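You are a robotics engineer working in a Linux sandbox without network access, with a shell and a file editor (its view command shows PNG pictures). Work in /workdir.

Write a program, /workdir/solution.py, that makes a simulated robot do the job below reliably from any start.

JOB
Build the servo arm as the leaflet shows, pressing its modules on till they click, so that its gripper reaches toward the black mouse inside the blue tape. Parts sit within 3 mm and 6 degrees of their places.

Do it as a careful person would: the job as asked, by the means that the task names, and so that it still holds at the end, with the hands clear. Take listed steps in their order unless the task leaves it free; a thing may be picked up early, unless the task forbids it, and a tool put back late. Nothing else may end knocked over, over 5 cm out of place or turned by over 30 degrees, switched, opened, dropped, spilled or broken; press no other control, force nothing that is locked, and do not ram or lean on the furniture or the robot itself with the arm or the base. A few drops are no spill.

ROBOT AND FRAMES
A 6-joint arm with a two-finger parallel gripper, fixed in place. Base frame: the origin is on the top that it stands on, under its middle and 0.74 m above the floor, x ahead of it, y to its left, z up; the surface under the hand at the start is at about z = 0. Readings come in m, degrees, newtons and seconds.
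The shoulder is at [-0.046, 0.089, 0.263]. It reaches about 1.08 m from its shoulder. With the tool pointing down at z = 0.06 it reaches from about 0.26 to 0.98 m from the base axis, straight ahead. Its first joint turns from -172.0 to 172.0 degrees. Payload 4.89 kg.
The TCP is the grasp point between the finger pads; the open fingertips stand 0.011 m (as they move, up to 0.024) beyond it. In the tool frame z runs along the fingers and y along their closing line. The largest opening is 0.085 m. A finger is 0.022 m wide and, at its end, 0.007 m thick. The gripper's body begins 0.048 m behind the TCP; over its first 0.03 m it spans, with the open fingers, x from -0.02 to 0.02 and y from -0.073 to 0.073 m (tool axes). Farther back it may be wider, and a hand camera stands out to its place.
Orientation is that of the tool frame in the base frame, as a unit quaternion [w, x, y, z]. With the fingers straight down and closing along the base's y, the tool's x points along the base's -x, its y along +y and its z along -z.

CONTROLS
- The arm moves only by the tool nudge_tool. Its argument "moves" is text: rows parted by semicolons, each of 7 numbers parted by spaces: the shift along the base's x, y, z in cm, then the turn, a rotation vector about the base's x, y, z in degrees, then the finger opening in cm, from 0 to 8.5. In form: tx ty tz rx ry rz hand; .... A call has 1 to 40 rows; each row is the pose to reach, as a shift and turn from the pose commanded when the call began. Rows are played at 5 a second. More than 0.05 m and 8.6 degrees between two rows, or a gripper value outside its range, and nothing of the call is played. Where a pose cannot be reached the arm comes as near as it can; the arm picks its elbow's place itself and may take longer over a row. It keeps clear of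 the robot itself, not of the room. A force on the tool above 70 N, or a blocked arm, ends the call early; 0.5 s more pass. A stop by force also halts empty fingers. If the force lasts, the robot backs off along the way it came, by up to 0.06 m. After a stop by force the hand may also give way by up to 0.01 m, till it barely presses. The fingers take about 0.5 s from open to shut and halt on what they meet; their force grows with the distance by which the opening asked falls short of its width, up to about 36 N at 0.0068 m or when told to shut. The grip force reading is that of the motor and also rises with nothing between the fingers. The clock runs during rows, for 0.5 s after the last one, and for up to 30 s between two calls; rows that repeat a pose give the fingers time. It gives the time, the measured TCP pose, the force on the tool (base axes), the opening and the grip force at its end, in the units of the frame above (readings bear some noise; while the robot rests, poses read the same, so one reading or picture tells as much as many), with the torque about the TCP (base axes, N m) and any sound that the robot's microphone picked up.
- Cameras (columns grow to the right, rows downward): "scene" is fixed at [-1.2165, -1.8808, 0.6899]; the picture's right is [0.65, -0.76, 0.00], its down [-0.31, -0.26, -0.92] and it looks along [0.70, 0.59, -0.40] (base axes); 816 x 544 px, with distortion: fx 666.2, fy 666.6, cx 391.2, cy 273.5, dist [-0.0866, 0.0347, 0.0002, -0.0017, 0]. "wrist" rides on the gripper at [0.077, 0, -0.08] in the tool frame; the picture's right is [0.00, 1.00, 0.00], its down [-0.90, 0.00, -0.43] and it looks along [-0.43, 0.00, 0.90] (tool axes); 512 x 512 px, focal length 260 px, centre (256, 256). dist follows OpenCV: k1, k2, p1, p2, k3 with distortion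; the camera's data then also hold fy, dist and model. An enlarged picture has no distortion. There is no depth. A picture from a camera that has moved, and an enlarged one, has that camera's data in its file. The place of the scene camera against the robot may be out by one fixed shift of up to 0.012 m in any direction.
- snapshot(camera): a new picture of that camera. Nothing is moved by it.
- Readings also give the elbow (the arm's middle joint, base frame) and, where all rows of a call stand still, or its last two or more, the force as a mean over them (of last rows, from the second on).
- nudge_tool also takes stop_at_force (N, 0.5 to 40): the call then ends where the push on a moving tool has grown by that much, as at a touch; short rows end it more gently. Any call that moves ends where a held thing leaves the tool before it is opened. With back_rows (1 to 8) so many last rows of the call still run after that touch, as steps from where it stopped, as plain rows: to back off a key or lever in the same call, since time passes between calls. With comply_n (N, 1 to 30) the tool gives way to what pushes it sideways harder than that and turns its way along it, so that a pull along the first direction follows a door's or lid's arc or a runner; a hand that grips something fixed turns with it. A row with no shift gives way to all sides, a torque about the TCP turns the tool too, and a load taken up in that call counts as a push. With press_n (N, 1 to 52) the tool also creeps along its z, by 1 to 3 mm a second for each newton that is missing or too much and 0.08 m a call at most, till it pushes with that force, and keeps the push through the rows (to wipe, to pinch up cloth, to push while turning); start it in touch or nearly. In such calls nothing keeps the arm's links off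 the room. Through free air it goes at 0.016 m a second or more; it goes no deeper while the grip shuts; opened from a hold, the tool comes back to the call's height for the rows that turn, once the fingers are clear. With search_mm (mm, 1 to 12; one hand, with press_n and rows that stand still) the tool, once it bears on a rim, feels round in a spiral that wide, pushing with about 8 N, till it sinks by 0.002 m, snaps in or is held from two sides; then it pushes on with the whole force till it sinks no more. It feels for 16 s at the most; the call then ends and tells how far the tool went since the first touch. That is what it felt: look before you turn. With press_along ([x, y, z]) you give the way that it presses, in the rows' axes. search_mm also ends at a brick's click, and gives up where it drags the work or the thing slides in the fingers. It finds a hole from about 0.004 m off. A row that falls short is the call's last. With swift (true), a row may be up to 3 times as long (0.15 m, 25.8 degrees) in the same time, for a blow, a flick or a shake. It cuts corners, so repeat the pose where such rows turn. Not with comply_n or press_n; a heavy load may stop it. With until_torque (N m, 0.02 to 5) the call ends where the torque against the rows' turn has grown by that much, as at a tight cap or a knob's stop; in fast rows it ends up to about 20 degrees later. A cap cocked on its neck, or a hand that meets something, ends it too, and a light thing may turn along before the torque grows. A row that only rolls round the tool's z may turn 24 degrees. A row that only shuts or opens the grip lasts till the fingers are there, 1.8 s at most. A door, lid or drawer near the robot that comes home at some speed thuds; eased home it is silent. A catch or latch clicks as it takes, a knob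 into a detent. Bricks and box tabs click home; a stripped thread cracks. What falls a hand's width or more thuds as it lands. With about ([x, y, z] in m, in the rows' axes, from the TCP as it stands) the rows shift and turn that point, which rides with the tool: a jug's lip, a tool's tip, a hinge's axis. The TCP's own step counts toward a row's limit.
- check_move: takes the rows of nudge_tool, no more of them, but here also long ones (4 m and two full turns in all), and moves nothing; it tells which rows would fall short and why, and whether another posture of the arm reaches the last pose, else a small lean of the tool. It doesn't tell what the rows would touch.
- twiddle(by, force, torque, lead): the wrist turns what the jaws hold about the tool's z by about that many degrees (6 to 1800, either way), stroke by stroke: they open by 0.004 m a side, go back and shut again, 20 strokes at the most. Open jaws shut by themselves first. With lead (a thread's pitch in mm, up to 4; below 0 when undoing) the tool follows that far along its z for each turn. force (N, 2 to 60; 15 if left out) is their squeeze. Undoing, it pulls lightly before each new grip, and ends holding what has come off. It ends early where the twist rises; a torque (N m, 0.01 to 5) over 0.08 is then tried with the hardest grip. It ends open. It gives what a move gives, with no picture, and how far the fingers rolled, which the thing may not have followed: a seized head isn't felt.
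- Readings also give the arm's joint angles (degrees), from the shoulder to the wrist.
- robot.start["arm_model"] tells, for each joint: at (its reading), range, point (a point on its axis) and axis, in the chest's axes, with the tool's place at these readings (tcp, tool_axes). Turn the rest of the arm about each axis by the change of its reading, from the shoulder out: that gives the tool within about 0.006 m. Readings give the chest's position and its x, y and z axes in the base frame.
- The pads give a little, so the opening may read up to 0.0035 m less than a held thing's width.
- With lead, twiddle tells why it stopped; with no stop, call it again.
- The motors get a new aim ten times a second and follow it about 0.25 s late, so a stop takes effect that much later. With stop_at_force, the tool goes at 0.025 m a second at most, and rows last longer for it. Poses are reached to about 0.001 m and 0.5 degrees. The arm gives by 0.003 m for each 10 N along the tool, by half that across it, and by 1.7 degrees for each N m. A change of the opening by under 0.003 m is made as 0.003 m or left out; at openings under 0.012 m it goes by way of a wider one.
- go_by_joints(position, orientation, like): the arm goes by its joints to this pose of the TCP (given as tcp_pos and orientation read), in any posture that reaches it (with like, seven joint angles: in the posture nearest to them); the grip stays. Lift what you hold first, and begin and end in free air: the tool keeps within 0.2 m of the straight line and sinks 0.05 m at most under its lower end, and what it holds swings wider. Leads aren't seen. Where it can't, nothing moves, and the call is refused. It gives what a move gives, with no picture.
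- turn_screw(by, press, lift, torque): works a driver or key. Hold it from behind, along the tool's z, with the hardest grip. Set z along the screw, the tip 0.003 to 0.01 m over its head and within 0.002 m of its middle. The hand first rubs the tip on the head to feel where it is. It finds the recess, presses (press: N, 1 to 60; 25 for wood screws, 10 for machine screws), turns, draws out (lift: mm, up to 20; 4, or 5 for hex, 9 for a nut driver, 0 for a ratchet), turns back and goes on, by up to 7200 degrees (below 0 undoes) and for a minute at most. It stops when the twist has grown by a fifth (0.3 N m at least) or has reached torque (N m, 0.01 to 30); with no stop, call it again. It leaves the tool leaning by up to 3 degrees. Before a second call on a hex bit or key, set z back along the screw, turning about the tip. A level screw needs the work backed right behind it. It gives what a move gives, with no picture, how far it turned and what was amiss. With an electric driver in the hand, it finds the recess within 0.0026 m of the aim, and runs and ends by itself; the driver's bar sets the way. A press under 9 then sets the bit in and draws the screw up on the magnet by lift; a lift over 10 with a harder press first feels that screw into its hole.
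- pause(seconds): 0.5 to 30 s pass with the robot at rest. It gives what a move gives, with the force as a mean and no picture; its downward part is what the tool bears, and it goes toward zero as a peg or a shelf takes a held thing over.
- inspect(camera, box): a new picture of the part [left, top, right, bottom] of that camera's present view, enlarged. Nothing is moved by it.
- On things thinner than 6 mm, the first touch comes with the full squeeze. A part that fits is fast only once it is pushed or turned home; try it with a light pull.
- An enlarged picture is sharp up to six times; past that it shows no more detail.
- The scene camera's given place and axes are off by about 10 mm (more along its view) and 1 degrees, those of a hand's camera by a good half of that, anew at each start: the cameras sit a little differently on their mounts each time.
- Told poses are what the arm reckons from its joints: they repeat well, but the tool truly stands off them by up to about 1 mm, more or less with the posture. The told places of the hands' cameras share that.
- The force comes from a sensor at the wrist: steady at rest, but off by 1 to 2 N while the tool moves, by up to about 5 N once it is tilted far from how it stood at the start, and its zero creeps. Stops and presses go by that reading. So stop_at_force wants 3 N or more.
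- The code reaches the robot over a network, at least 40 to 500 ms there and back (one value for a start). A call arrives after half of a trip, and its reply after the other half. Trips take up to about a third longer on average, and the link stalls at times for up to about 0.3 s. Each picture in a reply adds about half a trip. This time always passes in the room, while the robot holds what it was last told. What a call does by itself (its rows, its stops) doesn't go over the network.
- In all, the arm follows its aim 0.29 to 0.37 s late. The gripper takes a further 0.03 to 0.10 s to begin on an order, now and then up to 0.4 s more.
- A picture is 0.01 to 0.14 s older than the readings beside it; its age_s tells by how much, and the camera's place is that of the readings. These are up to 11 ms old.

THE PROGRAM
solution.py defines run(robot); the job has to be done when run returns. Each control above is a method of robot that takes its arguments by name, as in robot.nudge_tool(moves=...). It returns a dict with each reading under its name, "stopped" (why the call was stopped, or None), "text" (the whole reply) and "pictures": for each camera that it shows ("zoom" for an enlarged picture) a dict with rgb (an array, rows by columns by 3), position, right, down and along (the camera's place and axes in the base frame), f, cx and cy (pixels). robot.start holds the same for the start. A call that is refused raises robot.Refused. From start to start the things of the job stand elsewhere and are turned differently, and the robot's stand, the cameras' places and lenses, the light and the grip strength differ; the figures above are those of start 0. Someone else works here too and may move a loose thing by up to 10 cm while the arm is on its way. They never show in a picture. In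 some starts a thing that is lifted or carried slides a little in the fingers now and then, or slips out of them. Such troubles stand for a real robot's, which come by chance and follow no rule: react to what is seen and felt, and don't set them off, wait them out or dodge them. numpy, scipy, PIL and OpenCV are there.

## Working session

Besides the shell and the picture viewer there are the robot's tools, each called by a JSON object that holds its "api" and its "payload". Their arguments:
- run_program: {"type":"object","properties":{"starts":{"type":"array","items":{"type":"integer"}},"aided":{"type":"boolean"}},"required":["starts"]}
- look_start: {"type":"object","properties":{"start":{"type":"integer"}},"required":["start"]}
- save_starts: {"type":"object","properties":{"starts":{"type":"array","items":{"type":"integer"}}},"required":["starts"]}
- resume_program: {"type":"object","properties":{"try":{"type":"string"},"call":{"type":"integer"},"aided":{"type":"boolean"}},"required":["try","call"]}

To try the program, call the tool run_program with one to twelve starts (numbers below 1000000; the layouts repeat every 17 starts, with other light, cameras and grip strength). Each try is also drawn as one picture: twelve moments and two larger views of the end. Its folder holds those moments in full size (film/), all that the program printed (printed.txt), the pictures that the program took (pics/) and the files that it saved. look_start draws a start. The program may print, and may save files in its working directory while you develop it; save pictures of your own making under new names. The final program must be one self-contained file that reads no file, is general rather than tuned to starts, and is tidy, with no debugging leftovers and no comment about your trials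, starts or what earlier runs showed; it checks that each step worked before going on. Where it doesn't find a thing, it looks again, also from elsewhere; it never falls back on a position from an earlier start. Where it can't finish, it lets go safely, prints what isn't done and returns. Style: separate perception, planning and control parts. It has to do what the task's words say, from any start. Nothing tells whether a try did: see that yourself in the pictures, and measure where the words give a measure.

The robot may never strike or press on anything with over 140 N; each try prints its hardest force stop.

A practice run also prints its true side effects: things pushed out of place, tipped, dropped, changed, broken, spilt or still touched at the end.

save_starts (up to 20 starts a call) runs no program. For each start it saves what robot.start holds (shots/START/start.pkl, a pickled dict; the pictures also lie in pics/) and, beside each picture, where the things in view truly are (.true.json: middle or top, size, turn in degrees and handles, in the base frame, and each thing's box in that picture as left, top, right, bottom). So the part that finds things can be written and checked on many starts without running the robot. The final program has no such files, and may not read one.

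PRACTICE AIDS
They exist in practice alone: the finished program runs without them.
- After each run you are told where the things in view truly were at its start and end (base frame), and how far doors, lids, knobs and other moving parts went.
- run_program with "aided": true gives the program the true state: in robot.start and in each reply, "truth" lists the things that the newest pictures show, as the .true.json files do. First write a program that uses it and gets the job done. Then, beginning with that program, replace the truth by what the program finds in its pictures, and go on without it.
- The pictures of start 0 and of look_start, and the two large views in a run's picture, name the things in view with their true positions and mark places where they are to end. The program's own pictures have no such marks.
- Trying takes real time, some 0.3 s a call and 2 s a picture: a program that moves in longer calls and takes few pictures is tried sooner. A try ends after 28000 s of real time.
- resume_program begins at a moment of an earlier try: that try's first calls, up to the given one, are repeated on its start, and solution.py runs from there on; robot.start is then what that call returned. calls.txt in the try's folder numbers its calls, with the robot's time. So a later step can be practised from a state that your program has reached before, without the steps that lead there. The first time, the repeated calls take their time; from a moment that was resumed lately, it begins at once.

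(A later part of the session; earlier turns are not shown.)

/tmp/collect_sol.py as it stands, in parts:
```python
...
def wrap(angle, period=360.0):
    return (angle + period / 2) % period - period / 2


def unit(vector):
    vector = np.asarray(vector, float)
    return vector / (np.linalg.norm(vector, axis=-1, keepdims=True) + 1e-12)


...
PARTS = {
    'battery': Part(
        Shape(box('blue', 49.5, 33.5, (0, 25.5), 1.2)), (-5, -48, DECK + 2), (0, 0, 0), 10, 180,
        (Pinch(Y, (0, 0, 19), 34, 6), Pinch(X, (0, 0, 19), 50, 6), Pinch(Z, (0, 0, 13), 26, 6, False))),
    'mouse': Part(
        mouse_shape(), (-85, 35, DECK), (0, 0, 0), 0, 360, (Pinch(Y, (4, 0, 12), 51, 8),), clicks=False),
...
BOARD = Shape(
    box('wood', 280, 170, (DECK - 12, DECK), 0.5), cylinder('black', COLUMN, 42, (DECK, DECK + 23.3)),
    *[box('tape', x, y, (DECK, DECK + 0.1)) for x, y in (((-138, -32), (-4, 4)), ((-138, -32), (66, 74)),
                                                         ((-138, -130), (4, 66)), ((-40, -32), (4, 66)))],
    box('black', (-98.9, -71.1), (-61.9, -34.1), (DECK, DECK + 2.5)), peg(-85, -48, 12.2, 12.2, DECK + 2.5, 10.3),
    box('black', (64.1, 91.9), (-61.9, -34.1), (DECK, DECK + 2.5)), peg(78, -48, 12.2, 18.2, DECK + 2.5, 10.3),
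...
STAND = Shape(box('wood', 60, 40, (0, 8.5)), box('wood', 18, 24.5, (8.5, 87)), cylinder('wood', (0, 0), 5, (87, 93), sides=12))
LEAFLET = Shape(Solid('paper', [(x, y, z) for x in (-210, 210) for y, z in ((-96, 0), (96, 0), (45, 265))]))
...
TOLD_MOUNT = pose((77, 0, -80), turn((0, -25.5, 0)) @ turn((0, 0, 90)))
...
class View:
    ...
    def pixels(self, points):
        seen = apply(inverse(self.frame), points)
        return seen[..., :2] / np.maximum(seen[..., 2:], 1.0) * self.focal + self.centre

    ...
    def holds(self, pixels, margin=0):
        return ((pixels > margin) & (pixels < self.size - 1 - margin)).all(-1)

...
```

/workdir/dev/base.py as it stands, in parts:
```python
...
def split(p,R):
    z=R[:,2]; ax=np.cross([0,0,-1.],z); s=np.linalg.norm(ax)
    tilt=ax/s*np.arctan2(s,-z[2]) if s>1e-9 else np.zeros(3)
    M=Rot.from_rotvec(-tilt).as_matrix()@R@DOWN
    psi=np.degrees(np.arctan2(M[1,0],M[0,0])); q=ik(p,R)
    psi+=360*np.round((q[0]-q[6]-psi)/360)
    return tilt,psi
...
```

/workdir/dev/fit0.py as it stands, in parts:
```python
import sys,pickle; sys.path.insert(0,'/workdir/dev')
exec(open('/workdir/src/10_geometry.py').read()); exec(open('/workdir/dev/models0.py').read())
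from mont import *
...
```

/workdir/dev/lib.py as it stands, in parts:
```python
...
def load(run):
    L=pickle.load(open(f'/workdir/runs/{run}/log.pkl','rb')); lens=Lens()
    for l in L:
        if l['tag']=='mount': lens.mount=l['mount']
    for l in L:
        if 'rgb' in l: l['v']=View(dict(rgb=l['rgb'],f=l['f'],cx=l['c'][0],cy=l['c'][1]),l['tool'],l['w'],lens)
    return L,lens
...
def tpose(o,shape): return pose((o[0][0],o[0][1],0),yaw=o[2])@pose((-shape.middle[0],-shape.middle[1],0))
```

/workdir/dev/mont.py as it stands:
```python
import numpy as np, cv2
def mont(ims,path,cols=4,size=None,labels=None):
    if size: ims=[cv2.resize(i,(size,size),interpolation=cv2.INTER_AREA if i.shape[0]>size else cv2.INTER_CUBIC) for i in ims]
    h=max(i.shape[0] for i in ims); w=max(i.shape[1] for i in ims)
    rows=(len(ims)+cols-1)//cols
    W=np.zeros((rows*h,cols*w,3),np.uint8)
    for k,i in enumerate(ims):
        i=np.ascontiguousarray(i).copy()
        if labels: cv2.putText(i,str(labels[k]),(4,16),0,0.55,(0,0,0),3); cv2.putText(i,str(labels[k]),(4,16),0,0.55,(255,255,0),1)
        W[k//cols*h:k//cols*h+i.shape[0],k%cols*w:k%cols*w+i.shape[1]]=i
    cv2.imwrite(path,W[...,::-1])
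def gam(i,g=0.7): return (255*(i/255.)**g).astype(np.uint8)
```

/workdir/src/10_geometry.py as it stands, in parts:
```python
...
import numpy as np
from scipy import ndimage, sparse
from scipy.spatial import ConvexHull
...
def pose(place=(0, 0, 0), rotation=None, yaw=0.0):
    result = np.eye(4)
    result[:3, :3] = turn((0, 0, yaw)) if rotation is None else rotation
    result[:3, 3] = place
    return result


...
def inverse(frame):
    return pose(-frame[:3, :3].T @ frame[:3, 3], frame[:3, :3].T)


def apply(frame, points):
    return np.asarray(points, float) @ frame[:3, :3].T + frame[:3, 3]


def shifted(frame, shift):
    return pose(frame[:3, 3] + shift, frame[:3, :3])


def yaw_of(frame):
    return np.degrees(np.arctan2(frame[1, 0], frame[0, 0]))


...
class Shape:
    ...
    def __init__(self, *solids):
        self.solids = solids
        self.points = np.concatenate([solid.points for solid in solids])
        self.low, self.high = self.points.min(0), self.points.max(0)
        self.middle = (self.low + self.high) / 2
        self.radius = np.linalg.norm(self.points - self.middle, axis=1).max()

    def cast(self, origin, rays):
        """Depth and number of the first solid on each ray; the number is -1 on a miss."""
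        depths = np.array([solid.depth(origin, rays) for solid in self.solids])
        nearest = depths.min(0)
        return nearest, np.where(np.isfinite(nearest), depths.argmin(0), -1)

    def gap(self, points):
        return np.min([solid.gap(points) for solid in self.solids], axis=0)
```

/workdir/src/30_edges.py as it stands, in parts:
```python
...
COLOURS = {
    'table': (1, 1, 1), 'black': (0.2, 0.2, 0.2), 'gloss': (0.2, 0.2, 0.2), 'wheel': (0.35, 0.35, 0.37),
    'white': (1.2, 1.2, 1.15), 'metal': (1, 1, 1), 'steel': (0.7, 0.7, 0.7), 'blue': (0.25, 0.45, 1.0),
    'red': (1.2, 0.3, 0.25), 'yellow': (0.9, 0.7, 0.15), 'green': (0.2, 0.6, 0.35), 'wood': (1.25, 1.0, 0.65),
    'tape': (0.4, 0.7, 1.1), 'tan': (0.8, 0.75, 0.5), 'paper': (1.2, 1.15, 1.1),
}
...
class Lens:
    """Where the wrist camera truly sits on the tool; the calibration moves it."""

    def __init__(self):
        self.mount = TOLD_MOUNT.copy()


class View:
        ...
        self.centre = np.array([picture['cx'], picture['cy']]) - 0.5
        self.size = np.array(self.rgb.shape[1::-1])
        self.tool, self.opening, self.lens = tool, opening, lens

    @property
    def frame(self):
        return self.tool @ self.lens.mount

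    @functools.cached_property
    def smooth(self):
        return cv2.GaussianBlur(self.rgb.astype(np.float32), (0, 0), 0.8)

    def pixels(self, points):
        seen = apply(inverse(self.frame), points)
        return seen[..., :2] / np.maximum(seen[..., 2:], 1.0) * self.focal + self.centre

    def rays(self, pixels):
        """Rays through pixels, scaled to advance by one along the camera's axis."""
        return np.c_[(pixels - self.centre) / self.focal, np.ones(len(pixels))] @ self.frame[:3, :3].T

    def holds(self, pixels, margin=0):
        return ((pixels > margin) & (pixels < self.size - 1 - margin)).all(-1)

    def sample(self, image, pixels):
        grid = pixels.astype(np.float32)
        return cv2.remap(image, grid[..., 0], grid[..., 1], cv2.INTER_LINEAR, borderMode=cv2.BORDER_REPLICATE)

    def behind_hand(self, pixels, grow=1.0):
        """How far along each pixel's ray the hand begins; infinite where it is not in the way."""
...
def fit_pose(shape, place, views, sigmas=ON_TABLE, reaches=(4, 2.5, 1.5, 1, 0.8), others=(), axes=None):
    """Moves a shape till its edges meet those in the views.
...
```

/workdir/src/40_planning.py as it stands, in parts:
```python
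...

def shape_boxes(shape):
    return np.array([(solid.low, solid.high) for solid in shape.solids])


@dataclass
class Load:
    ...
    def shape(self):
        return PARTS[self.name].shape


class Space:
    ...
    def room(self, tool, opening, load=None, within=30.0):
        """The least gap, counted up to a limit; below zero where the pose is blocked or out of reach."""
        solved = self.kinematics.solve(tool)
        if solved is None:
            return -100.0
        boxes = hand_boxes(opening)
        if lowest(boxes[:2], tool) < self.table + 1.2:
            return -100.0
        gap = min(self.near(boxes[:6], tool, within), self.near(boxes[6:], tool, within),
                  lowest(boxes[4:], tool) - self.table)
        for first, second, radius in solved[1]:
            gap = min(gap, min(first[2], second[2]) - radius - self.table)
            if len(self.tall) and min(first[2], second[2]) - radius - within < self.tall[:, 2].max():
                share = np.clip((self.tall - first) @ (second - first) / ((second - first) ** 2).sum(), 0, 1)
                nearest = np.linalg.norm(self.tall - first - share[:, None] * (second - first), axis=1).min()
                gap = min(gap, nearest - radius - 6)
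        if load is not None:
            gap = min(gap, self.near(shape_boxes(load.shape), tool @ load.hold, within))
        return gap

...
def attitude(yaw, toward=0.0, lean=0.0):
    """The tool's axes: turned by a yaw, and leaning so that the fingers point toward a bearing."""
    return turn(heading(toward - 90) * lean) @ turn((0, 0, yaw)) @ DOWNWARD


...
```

```bash
cd /workdir; ls runs/016_start0 runs/016_start0/pics | head -20; cat > src/35_search.py <<'E'


def ramp(values, zero, one):
    return np.clip((values - zero) / (one - zero), 0, 1)


def table_colour(views):
    """The commonest grey in some views."""
    colours = np.concatenate([view.smooth[::4, ::4].reshape(-1, 3) for view in views])
    light = colours.mean(1)
    grey = (np.ptp(colours, axis=1) < 0.25 * light) & (light > 0.45 * np.percentile(light, 90))
    return np.median(colours[grey], axis=0)


@dataclass
class Grid:
    """Square cells on a plane: the frame of its first cell, the cells' size, and their numbers in x and y."""
    frame: np.ndarray
    cell: float
    size: tuple

    @classmethod
    def about(cls, frame, half, cell):
        counts = np.ceil(np.broadcast_to(half, 2) / cell).astype(int)
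        return cls(frame @ pose((*(-counts * cell), 0)), cell, tuple(2 * counts + 1))

    def points(self, columns, rows):
        return apply(self.frame, np.stack([columns * self.cell, rows * self.cell, np.zeros(np.shape(rows))], -1))

    def all_points(self):
        return self.points(*np.meshgrid(*map(np.arange, self.size)))

    def cells(self, points, eye=None):
        """Where points fall on the grid: straight down, or along the rays from an eye."""
        local = apply(inverse(self.frame), points)
        if eye is not None:
            eye = apply(inverse(self.frame), eye)
            local = eye + (local - eye) * eye[2] / np.maximum(eye[2] - local[..., 2:], 5.0)
        return local[..., :2] / self.cell

    def raised(self, height):
        return Grid(self.frame @ pose((0, 0, height)), self.cell, self.size)

    def gather(self, view, image):
        """A view's image laid on the grid."""
        camera = np.array([[view.focal, 0, view.centre[0]], [0, view.focal, view.centre[1]], [0, 0, 1]])
        matrix = camera @ (inverse(view.frame) @ self.frame)[:3, [0, 1, 3]] * [self.cell, self.cell, 1]
        laid = cv2.warpPerspective(image, matrix, self.size, flags=cv2.INTER_LINEAR | cv2.WARP_INVERSE_MAP)
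        laid[matrix[2, 0] * np.arange(self.size[0]) + matrix[2, 1] * np.arange(self.size[1])[:, None] + matrix[2, 2] < 20] = 0
        return laid


def tints(ratios):
    """Darkness and two axes of hue, from colours over the table's; all are zero on the table."""
    red, green, blue = cv2.split(ratios)
    hue = np.dstack([red - blue, 1.15 * green - 0.58 * (red + blue)]) / (ratios.max(2, keepdims=True) + 0.15)
    strength = np.linalg.norm(hue, axis=2, keepdims=True)
    return np.dstack([ramp(ratios.max(2), 0.6, 0.36), hue / (strength + 1e-6) * ramp(strength, 0.1, 0.35)])


def edge_channels(ratios, faint=0.012, clear=0.05):
    """The edges' strength times the cosine and sine of twice their direction."""
    along_x, along_y = (cv2.Sobel(np.sqrt(ratios), cv2.CV_32F, *way, scale=0.125) for way in ((1, 0), (0, 1)))
    xx, yy, xy = (along_x ** 2).mean(2), (along_y ** 2).mean(2), (along_x * along_y).mean(2)
    return np.dstack([xx - yy, 2 * xy]) * (ramp(np.sqrt(xx + yy), faint, clear) / (xx + yy + 1e-9))[..., None]


def features(ratios):
    return np.dstack([tints(ratios), 1.3 * cv2.GaussianBlur(edge_channels(ratios), (0, 0), 0.9)])


def free_of_hand(view):
    """One where the hand does not hide the picture."""
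    coarse = np.stack(np.meshgrid(*(np.arange(4.0, side, 8) for side in view.size)), -1)
    free = np.isinf(view.behind_hand(coarse.reshape(-1, 2), grow=3.0)).reshape(coarse.shape[:2])
    return cv2.resize(cv2.erode(free.astype(np.float32), np.ones((3, 3))), tuple(view.size))


def features_on(grid, view):
    """A view's features on a grid, and where they hold."""
    blur = 0.4 * grid.cell * view.focal / np.linalg.norm(view.frame[:3, 3] - grid.points(*np.divide(grid.size, 2)))
    ratios = grid.gather(view, cv2.GaussianBlur(view.smooth, (0, 0), max(blur, 0.3)) / view.lens.table.astype(np.float32))
    valid = cv2.erode((grid.gather(view, free_of_hand(view)) > 0.9).astype(np.float32), np.ones((5, 5)))
    return features(ratios) * valid[..., None], valid


def draw(shape, place, grid, eye, grain=2):
    """A shape as an eye sees it against a grid: its colours, and where they can't be foretold."""
    canvas = np.zeros((grid.size[1] * grain, grid.size[0] * grain, 4), np.float32)
    canvas[..., :3] = 1
    corners = ((grid.cells(apply(place, shape.points), eye) + 0.5) * grain - 0.5) * 16
    outlines = np.split(corners.astype(np.int32), np.cumsum([len(solid.points) for solid in shape.solids]))
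    for number in shape.back_to_front(apply(inverse(place), eye)):
        material = shape.solids[number].material
        cv2.fillConvexPoly(canvas, cv2.convexHull(outlines[number]), (*COLOURS[material], material == 'metal'), shift=4)
    canvas = cv2.GaussianBlur(cv2.resize(canvas, grid.size, interpolation=cv2.INTER_AREA), (0, 0), 0.5)
    return np.ascontiguousarray(canvas[..., :3]), canvas[..., 3]


def template(shape, place, grid, eye):
    """The features that a shape should show, and the weight of each cell: the shape and a rim round it."""
    colours, shiny = draw(shape, place, grid, eye)
    covered = (np.abs(colours - 1).max(2) > 0.02).astype(np.float32)
    weight = cv2.dilate(covered, np.ones((5, 5))) * (1 - 0.8 * shiny)
    return features(colours), weight


def correlate(image, pattern):
    return sum(cv2.matchTemplate(np.ascontiguousarray(image[..., k:k + 4]), np.ascontiguousarray(pattern[..., k:k + 4]),
                                 cv2.TM_CCORR) for k in range(0, image.shape[2], 4))


def likeness(shared, seen, wanted):
    return 2 * shared / (seen + wanted + 1e-6)


def match(views, shape, attitudes, spot, reach, cell=2.0):
    """Tries a shape in each attitude all round a spot: the best (likeness, pose) for each attitude."""
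    plane = pose(np.add(spot, (0, 0, 10)))
    eyes = [view.frame[:3, 3] for view in views]
    places = [shifted(attitude, spot) for attitude in attitudes]
    probe = Grid(plane, 1.0, (1, 1))
    half = max(np.abs(probe.cells(apply(place, shape.corners), eye)).max() for place in places for eye in eyes) + 4 * cell
    small, steps = Grid.about(plane, half, cell), int(reach / cell)
    large = Grid.about(plane, (small.size[0] // 2 + steps) * cell - 0.01, cell)
    sums = np.zeros((3, len(places), 2 * steps + 1, 2 * steps + 1), np.float32)
    for view, eye in zip(views, eyes):
        seen, valid = features_on(large, view)
        energy = (seen ** 2).sum(2, keepdims=True)
        for k, place in enumerate(places):
            wanted, weight = template(shape, place, small, eye)
            sums[0, k] += correlate(seen, wanted * weight[..., None])
            sums[1, k] += correlate(energy, weight[..., None])
            sums[2, k] += correlate(0.3 + 0.7 * valid[..., None], ((wanted ** 2).sum(2) * weight)[..., None])
    found = []
    for scores, place in zip(likeness(*sums), places):
        row, column = np.unravel_index(scores.argmax(), scores.shape)
        found.append((float(scores[row, column]), shifted(place, ((column - steps) * cell, (row - steps) * cell, 0))))
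    return found


def upright(shape, period=360.0, step=15.0):
    """A shape's standing poses, with its middle over the origin."""
    return [pose(yaw=yaw) @ pose((*-shape.middle[:2], 0)) for yaw in np.arange(0, period, step)]
E
python - <<'E'
p='/workdir/src/10_geometry.py'; s=open(p).read()
s=s.replace("""        self.radius = np.linalg.norm(self.points - self.middle, axis=1).max()
""","""        self.radius = np.linalg.norm(self.points - self.middle, axis=1).max()
        self.corners = self.points[ConvexHull(self.points).vertices]
        self.bounds = np.array([(solid.low, solid.high) for solid in solids])

    def back_to_front(self, eye):
        \"\"\"The solids' numbers, in an order in which none hides a later one from an eye.\"\"\"
        low, high = self.bounds[:, None, 0], self.bounds[:, None, 1]
        apart = high <= self.bounds[:, 0] + 0.05
        hides = (apart & (eye < high)).any(2) | (apart.transpose(1, 0, 2) & (eye > low)).any(2)
        hides = hides & ~hides.T
        left, order = list(range(len(self.solids))), []
        while left:
            order.append(left.pop(int(hides[np.ix_(left, left)].sum(1).argmin())))
        return order
""")
open(p,'w').write(s)
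p='/workdir/src/30_edges.py'; s=open(p).read()
s=s.replace('''    """Where the wrist camera truly sits on the tool; the calibration moves it."""

    def __init__(self):
        self.mount = TOLD_MOUNT.copy()
''','''    """What is learnt of the wrist camera: where it truly sits on the tool, and how it shows the table."""

    def __init__(self):
        self.mount = TOLD_MOUNT.copy()
        self.table = np.full(3, 128.0)
''')
open(p,'w').write(s)
p='/workdir/src/40_planning.py'; s=open(p).read()
s=s.replace('''def shape_boxes(shape):
    return np.array([(solid.low, solid.high) for solid in shape.solids])


''','').replace('shape_boxes(load.shape)','load.shape.bounds')
open(p,'w').write(s)
E
cat > dev/t4.py <<'E'
exec(open('/workdir/dev/lib.py').read())
import time
for r in ['016_start%d'%i for i in range(9)]+['015_start15']:
    L,lens=load(r); lens.mount=TOLD_MOUNT.copy()
    v=[l['v'] for l in L if l['tag']=='first'][0]; lens.table=table_colour([v]); t=time.time()
    spot=np.r_[(v.frame[:3,3]+v.frame[:3,2]*400)[:2],0]
    f=sorted(match([v],BOARD,upright(BOARD,360,7.5),spot,480,5.0),key=lambda x:-x[0])
    s=fit_pose(BOARD,f[0][1],[v],(20,20,20,.1,.1,5),(18,14,10,7,5,3,2))
    print(r,lens.table,[(round(a,2),round(yaw_of(b))) for a,b in f[:4]],f[0][1][:3,3],s.place[:3,3],round(yaw_of(s.place),1),s.support,round(time.time()-t,1))
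E
python dev/t4.py
```

```text
runs/016_start0:
calls.txt
film
film.png
log.pkl
pics
printed.txt
solution.py

runs/016_start0/pics:
000_scene.json
000_scene.png
000_wrist.json
000_wrist.png
005_wrist.json
005_wrist.png
016_start0 [181.43 174.52 160.5 ] [(0.89, 0), (0.73, 7), (0.67, -8), (0.5, 15)] [655.03 175.2    0.  ] [656.06 173.1   -5.4 ] 0.1 [0.92] 1.1
016_start1 [175.62 169.54 160.35] [(0.89, 0), (0.71, 7), (0.69, -8), (0.5, 15)] [615.28 215.02   0.  ] [617.64 214.53  -1.46] -0.6 [0.83] 1.1
016_start2 [155.21 155.17 151.33] [(0.85, -45), (0.7, -53), (0.67, -38), (0.59, 135)] [ 585.47 -359.84    0.  ] [ 583.11 -350.19    7.47] -44.4 [0.86] 0.9
016_start3 [150.98 145.92 139.58] [(0.87, 0), (0.7, 7), (0.67, -8), (0.51, 180)] [655.33 269.8    0.  ] [656.01 268.98  -1.58] -0.3 [0.83] 0.9
016_start4 [192.12 188.89 170.97] [(0.87, -45), (0.69, -53), (0.68, -38), (0.51, -60)] [ 580.17 -264.72    0.  ] [ 584.88 -265.09  -11.1 ] -44.5 [0.87] 1.0
016_start5 [162.19 166.25 166.7 ] [(0.87, 0), (0.73, 7), (0.66, -8), (0.51, 180)] [650.08 269.83   0.  ] [650.68 267.25  -4.49] 0.1 [0.84] 1.0
016_start6 [133.89 132.65 126.5 ] [(0.88, -45), (0.7, -53), (0.69, -38), (0.51, -60)] [ 655.19 -270.21    0.  ] [ 657.04 -273.93  -10.  ] -44.8 [0.88] 1.1
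016_start7 [162.21 159.97 151.91] [(0.87, -45), (0.75, -53), (0.63, -38), (0.58, 135)] [ 585.65 -350.41    0.  ] [ 588.   -353.93   -7.79] -45.6 [0.85] 1.2
016_start8 [193.88 189.44 176.6 ] [(0.88, 0), (0.73, 7), (0.66, -8), (0.53, 15)] [614.77 274.83   0.  ] [615.38 274.77  -4.77] -0.3 [0.84] 1.1
015_start15 [137.42 142.86 140.32] [(0.86, 0), (0.73, 7), (0.67, -8), (0.53, 180)] [542.92 274.96   0.  ] [547.08 270.56  -0.6 ] 0.3 [0.89] 1.1
```

```bash
cd /workdir; cat >> dev/lib.py <<'E'
def truth_of(L):
    T=[l for l in L if l['tag']=='truth'][0]['truth']
    sh=lambda n: PARTS[n].shape if n in PARTS else STAND if 'stand' in n else LEAFLET if 'leaflet' in n else BOARD if 'base board' in n else None
    return {n:tpose((np.array(o['centre'])*1000,0,o['yaw']),sh(n)) for n,o in T.items() if sh(n)}
def show(f):
    return np.hstack([np.clip(128+np.dstack([f[...,1]*.8-f[...,2]*.4,f[...,2]*.8,-f[...,1]*.8-f[...,2]*.4])*127-f[...,:1]*128,0,255),np.clip(128+127*np.dstack([f[...,3],f[...,4],-f[...,3]]),0,255)]).astype(np.uint8)
E
cat > dev/t5.py <<'E'
exec(open('/workdir/dev/lib.py').read())
import time
L,lens=load(sys.argv[1]); TR=truth_of(L)
V=[l['v'] for l in L if l['tag']=='survey']; lens.table=table_colour(V); print(lens.table)
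ims=[]
for n in PARTS:
    spot=apply(TR[n],PARTS[n].shape.middle*[1,1,0])
    vs=sorted([v for v in V if v.holds(v.pixels(spot),45)],key=lambda v:-unit(v.frame[:3,3]-spot)[2])[:3]
    t=time.time(); res=[]
    for m,p in PARTS.items():
        f=sorted(match(vs,p.shape,upright(p.shape,p.period),spot,20),key=lambda x:-x[0]); res.append((f[0][0],m,f))
    own=[r for r in res if r[1]==n][0][2]; res.sort(key=lambda r:-r[0])
    flip=max([a for a,b in own if abs(wrap(yaw_of(b)-yaw_of(TR[n]),PARTS[n].period))>40]+[0])
    print(f'{n:15s} {len(vs)} own {own[0][0]:.2f} err',(own[0][1]-TR[n])[:2,3].round(),round(wrap(yaw_of(own[0][1])-yaw_of(TR[n]),PARTS[n].period)),f'flip {flip:.2f}',[(m,round(a,2)) for a,m,_ in res if m!=n][:3],round(time.time()-t,1))
    g=Grid.about(pose(spot+[0,0,10]),50,2.0)
    ims.append(cv2.resize(np.vstack([show(features_on(g,vs[0])[0]),show(template(PARTS[n].shape,TR[n],g,vs[0].frame[:3,3])[0])]),None,fx=3,fy=3,interpolation=cv2.INTER_NEAREST))
mont(ims,'/workdir/pics/a.png',5,None,list(PARTS))
E
python dev/t5.py 015_start15
```

```text
[109.79 114.68 112.41]
battery         3 own 0.77 err [0. 0.] 7 flip 0.50 [('elbow servo', 0.42), ('controller', 0.3), ('turntable', 0.27)] 4.9
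mouse           2 own 0.89 err [0. 2.] -3 flip 0.87 [('turntable', 0.73), ('wrist servo', 0.58), ('upper arm link', 0.49)] 2.9
stop button     3 own 0.89 err [0. 0.] -3 flip 0.00 [('shoulder servo', 0.52), ('base servo', 0.38), ('counterweight', 0.34)] 4.6
controller      3 own 0.69 err [0. 0.] -7 flip 0.52 [('wrist servo', 0.37), ('mouse', 0.37), ('elbow servo', 0.33)] 5.0
base servo      3 own 0.87 err [-0. -0.] 4 flip 0.66 [('shoulder servo', 0.43), ('stop button', 0.39), ('upper arm link', 0.39)] 4.8
turntable       2 own 0.95 err [0. 2.] -3 flip 0.89 [('mouse', 0.6), ('wrist servo', 0.6), ('upper arm link', 0.55)] 3.3
shoulder servo  1 own 0.87 err [-0. -0.] 2 flip 0.44 [('stop button', 0.56), ('elbow servo', 0.54), ('gripper', 0.53)] 1.4
upper arm link  2 own 0.86 err [0. 2.] 7 flip 0.68 [('wrist servo', 0.58), ('turntable', 0.48), ('shoulder servo', 0.46)] 3.5
elbow servo     3 own 0.79 err [-0. -0.] 4 flip 0.37 [('shoulder servo', 0.48), ('turntable', 0.38), ('base servo', 0.37)] 4.6
forearm         3 own 0.71 err [0. 0.] 3 flip 0.41 [('counterweight', 0.34), ('mouse', 0.33), ('wrist servo', 0.32)] 4.9
counterweight   3 own 0.62 err [0. 2.] 0 flip 0.24 [('camera', 0.44), ('stop button', 0.36), ('shoulder servo', 0.3)] 4.9
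wrist servo     3 own 0.87 err [0. 2.] -2 flip 0.57 [('upper arm link', 0.62), ('mouse', 0.47), ('turntable', 0.46)] 5.1
gripper         3 own 0.76 err [-2.  0.] -7 flip 0.43 [('counterweight', 0.34), ('camera', 0.31), ('battery', 0.25)] 5.2
camera          3 own 0.58 err [0. 0.] -8 flip 0.55 [('counterweight', 0.48), ('stop button', 0.42), ('elbow servo', 0.34)] 4.6
```

View /workdir/pics/a.png

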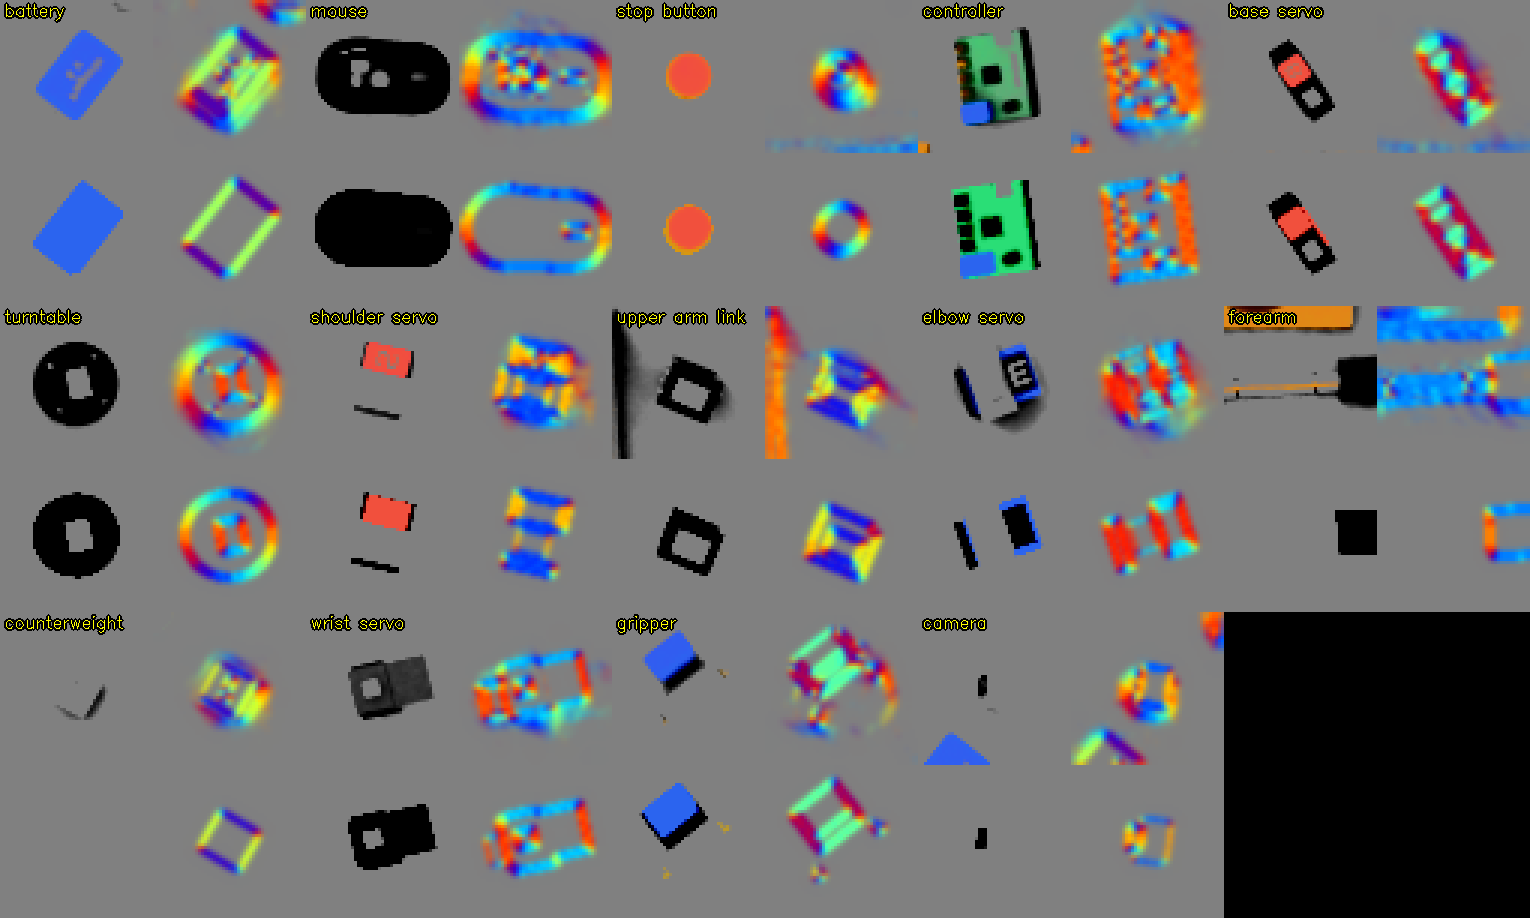

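```bash
cd /workdir; python - <<'E'
p='/workdir/src/35_search.py'; s=open(p).read()
a=s.index('def tints('); 
s=s[:a]+'''def tints(ratios):
    """Darkness and two axes of hue, from colours over the table's; all are zero on the table."""
    red, green, blue = cv2.split(ratios)
    light = np.maximum(np.maximum(red, green), blue)
    warm, verdant = (red - blue) / (light + 0.15), (1.15 * green - 0.58 * (red + blue)) / (light + 0.15)
    strength = cv2.magnitude(warm, verdant)
    gain = ramp(strength, 0.1, 0.35) / (strength + 1e-6)
    return [ramp(light, 0.56, 0.34), warm * gain, verdant * gain]


def edge_channels(ratios):
    """The edges' strength times the cosine and sine of twice their direction."""
    roots = np.sqrt(ratios)
    along_x, along_y = (cv2.Sobel(roots, cv2.CV_32F, *way, scale=0.125) for way in ((1, 0), (0, 1)))
    xx, yy, xy = (cv2.transform(a * b, np.full((1, 3), 1 / 3))
                  for a, b in ((along_x, along_x), (along_y, along_y), (along_x, along_y)))
    gain = 1.3 * ramp(np.sqrt(xx + yy), FAINT_EDGE, CLEAR_EDGE) / (xx + yy + 1e-9)
    return [cv2.GaussianBlur(channel * gain, (0, 0), 0.9) for channel in (xx - yy, 2 * xy)]


def features(ratios):
    return np.array(tints(ratios) + edge_channels(ratios))


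def features_on(grid, view):
    """A view's features on a grid, and where they hold."""
    blur = 0.4 * grid.cell * view.focal / np.linalg.norm(view.frame[:3, 3] - grid.points(*np.divide(grid.size, 2)))
    ratios = grid.gather(view, cv2.GaussianBlur(view.smooth, (0, 0), max(blur, 0.3)) / view.lens.table.astype(np.float32))
    valid = cv2.erode((grid.gather(view, view.free_of_hand) > 0.9).astype(np.float32), np.ones((5, 5)))
    return features(ratios) * valid, valid


def templates(shape, places, grid, eye):
    """The features that a shape should show in each place, and the cells' weights: the shape and a rim round it."""
    width, height = grid.size
    canvas = np.zeros((len(places), 2 * height, 2 * width, 4), np.uint8)
    canvas[..., :3] = 128
    cuts = np.cumsum([len(solid.points) for solid in shape.solids])
    paints = [(*np.multiply(COLOURS[solid.material], 128), 40 if solid.material == 'metal' else 128) for solid in shape.solids]
    for sheet, place in zip(canvas, places):
        outlines = np.split((grid.cells(apply(place, shape.points), eye) * 32 + 8).astype(np.int32), cuts)
        for number in shape.back_to_front(apply(inverse(place), eye)):
            cv2.fillConvexPoly(sheet, cv2.convexHull(outlines[number]), paints[number], shift=4)
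    strip = cv2.resize(canvas.reshape(-1, 2 * width, 4), None, fx=0.5, fy=0.5, interpolation=cv2.INTER_AREA)
    strip = strip.astype(np.float32) / 128
    cover = strip[..., 3]
    weight = np.where((cover > 0.3) & (cover < 0.33), cover, cv2.dilate(np.sign(cover), np.ones((5, 5))))
    wanted = features(cv2.GaussianBlur(strip[..., :3], (0, 0), 0.5))
    return wanted.reshape(5, -1, height, width), weight.reshape(-1, height, width)


def match(views, shape, attitudes, spot, reach, cell=2.0):
    """Tries a shape in each attitude all round a spot: the best (likeness, pose) for each attitude."""
    plane = pose(np.add(spot, (0, 0, 10)))
    places = [shifted(attitude, spot) for attitude in attitudes]
    corners = np.concatenate([apply(place, shape.corners) for place in places])
    steps = int(reach / cell)
    shared, total = np.zeros((2, len(places), 2 * steps + 1, 2 * steps + 1), np.float32)
    for view in views:
        eye = view.frame[:3, 3]
        extent = Grid(plane, cell, (1, 1)).cells(corners, eye)
        low, high = np.floor(extent.min(0)) - 4, np.ceil(extent.max(0)) + 5
        small = Grid(plane @ pose((*low * cell, 0)), cell, tuple((high - low).astype(int)))
        large = Grid(small.frame @ pose((-steps * cell, -steps * cell, 0)), cell,
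                     tuple(fft.next_fast_len(int(side) + 2 * steps, real=True) for side in small.size))
        seen, valid = features_on(large, view)
        wanted, weight = templates(shape, places, small, eye)
        image = fft.rfft2(np.concatenate([seen, [(seen ** 2).sum(0), 0.3 + 0.7 * valid]]))
        pattern = fft.rfft2(np.concatenate([wanted * weight, [weight, (wanted ** 2).sum(0) * weight]]), valid.shape)
        products = image[:, None] * pattern.conj()
        sums = fft.irfft2(np.array([products[:5].sum(0), products[5:].sum(0)]), valid.shape)
        shared += sums[0, :, :2 * steps + 1, :2 * steps + 1]
        total += sums[1, :, :2 * steps + 1, :2 * steps + 1]
    found = []
    for scores, place in zip(2 * shared / (total + 1e-3), places):
        row, column = np.unravel_index(scores.argmax(), scores.shape)
        found.append((float(scores[row, column]), shifted(place, ((column - steps) * cell, (row - steps) * cell, 0))))
    return found


def upright(shape, period=360.0, step=15.0):
    """A shape's standing poses, with its middle over the origin."""
    return [pose(yaw=yaw) @ pose((*-shape.middle[:2], 0)) for yaw in np.arange(0, period, step)]
'''
s=s.replace('''

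def ramp(''','''

FAINT_EDGE, CLEAR_EDGE = 0.018, 0.07


def ramp(''',1)
open(p,'w').write(s)
p='/workdir/src/30_edges.py'; s=open(p).read()
s=s.replace('''    def pixels(self, points):''','''    @functools.cached_property
    def free_of_hand(self):
        """One where the hand does not hide the picture."""
        coarse = np.stack(np.meshgrid(*(np.arange(4.0, side, 8) for side in self.size)), -1)
        free = np.isinf(self.behind_hand(coarse.reshape(-1, 2), grow=3.0)).reshape(coarse.shape[:2])
        return cv2.resize(cv2.erode(free.astype(np.float32), np.ones((3, 3))), tuple(self.size))

    def pixels(self, points):''')
open(p,'w').write(s)
p='/workdir/src/10_geometry.py'; s=open(p).read()
s=s.replace("from scipy import ndimage, sparse","from scipy import fft, ndimage")
open(p,'w').write(s)
p='/workdir/dev/lib.py'; s=open(p).read()
s=s.replace("def show(f):\n","def show(f):\n    f=np.moveaxis(f,0,-1)\n")
open(p,'w').write(s)
p='/workdir/dev/t5.py'; s=open(p).read()
s=s.replace("template(PARTS[n].shape,TR[n],g,vs[0].frame[:3,3])[0]","templates(PARTS[n].shape,[TR[n]],g,vs[0].frame[:3,3])[0][:,0]")
open(p,'w').write(s)
E
cat > dev/colours.py <<'E'
exec(open('/workdir/dev/lib.py').read())
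import collections
acc=collections.defaultdict(list)
for r in sys.argv[1:]:
    L,lens=load(r); TR=truth_of(L); V=[l['v'] for l in L if l['tag']=='survey']; lens.table=table_colour(V)
    for n in PARTS:
        sh=PARTS[n].shape; T=TR[n]
        for v in V:
            P=v.pixels(apply(T,sh.corners))
            if not v.holds(P,5).all(): continue
            g=np.stack(np.meshgrid(np.arange(P[:,0].min(),P[:,0].max()),np.arange(P[:,1].min(),P[:,1].max())),-1)
            d,h=sh.cast(apply(inverse(T),v.frame[:3,3]),v.rays(g.reshape(-1,2))@T[:3,:3]); h=h.reshape(g.shape[:2]); c=v.sample(v.smooth,g)/lens.table
            mats=np.array([s.material for s in sh.solids]+['-'])[h]
            for m in set(mats.ravel())-{'-'}:
                k=cv2.erode((mats==m).astype(np.uint8),np.ones((3,3)))>0
                if k.sum()>5: acc[m,n].append(np.median(c[k],0))
for k in sorted(acc):
    a=np.array(acc[k]); print(k,len(a),np.median(a,0),np.percentile(a.mean(1),[10,90]))
E
python dev/colours.py 015_start15 016_start1 016_start2
```

```text
(np.str_('black'), 'base servo') 12 [0.25 0.23 0.23] [0.22 0.32]
(np.str_('black'), 'camera') 11 [0.28 0.28 0.28] [0.25 0.37]
(np.str_('black'), 'controller') 7 [0.36 0.37 0.3 ] [0.22 0.45]
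(np.str_('black'), 'elbow servo') 10 [0.31 0.31 0.36] [0.25 0.62]
(np.str_('black'), 'forearm') 9 [0.26 0.25 0.25] [0.22 0.29]
(np.str_('black'), 'gripper') 7 [0.33 0.34 0.35] [0.27 0.48]
(np.str_('black'), 'shoulder servo') 9 [0.34 0.29 0.29] [0.22 0.37]
(np.str_('black'), 'turntable') 7 [0.27 0.26 0.26] [0.22 0.38]
(np.str_('black'), 'upper arm link') 9 [0.3 0.3 0.3] [0.24 0.39]
(np.str_('black'), 'wrist servo') 9 [0.41 0.4  0.4 ] [0.31 0.45]
(np.str_('blue'), 'battery') 10 [0.6  0.71 1.13] [0.63 0.91]
(np.str_('blue'), 'controller') 7 [0.52 0.64 1.07] [0.59 0.79]
(np.str_('blue'), 'elbow servo') 10 [0.33 0.43 0.74] [0.4  0.58]
(np.str_('blue'), 'gripper') 7 [0.54 0.66 1.09] [0.61 0.9 ]
(np.str_('gloss'), 'mouse') 8 [0.22 0.21 0.2 ] [0.2  0.22]
(np.str_('green'), 'controller') 7 [0.54 0.77 0.62] [0.46 0.71]
(np.str_('metal'), 'controller') 7 [1.65 1.67 1.71] [1.41 1.91]
(np.str_('metal'), 'elbow servo') 10 [1.02 1.01 0.99] [0.83 1.17]
(np.str_('metal'), 'forearm') 9 [0.97 0.9  0.82] [0.84 1.  ]
(np.str_('metal'), 'gripper') 7 [0.85 0.85 0.85] [0.8  0.95]
(np.str_('metal'), 'shoulder servo') 9 [1.18 1.18 1.19] [0.92 1.42]
(np.str_('metal'), 'wrist servo') 7 [1.51 1.5  1.54] [1.08 1.78]
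(np.str_('red'), 'base servo') 12 [1.18 0.88 0.82] [0.85 1.03]
(np.str_('red'), 'shoulder servo') 9 [1.07 0.59 0.56] [0.7  0.78]
(np.str_('red'), 'stop button') 14 [1.11 0.33 0.28] [0.51 0.61]
(np.str_('steel'), 'counterweight') 9 [0.93 0.94 0.94] [0.78 1.15]
(np.str_('tan'), 'gripper') 6 [0.6  0.56 0.46] [0.47 0.61]
(np.str_('wheel'), 'mouse') 8 [0.34 0.33 0.34] [0.31 0.38]
(np.str_('white'), 'base servo') 12 [1.21 1.18 1.12] [1.07 1.3 ]
(np.str_('white'), 'camera') 11 [1.3  1.27 1.21] [1.14 1.46]
(np.str_('white'), 'elbow servo') 10 [1.26 1.22 1.17] [1.09 1.32]
(np.str_('white'), 'forearm') 9 [1.2  1.17 1.11] [1.08 1.27]
(np.str_('white'), 'shoulder servo') 9 [1.3  1.27 1.21] [1.18 1.44]
(np.str_('white'), 'turntable') 7 [1.28 1.25 1.2 ] [1.19 1.36]
(np.str_('white'), 'upper arm link') 9 [1.37 1.34 1.29] [1.1  1.44]
(np.str_('white'), 'wrist servo') 9 [1.15 1.13 1.11] [0.88 1.24]
(np.str_('yellow'), 'stop button') 14 [0.65 0.51 0.26] [0.38 0.63]
```

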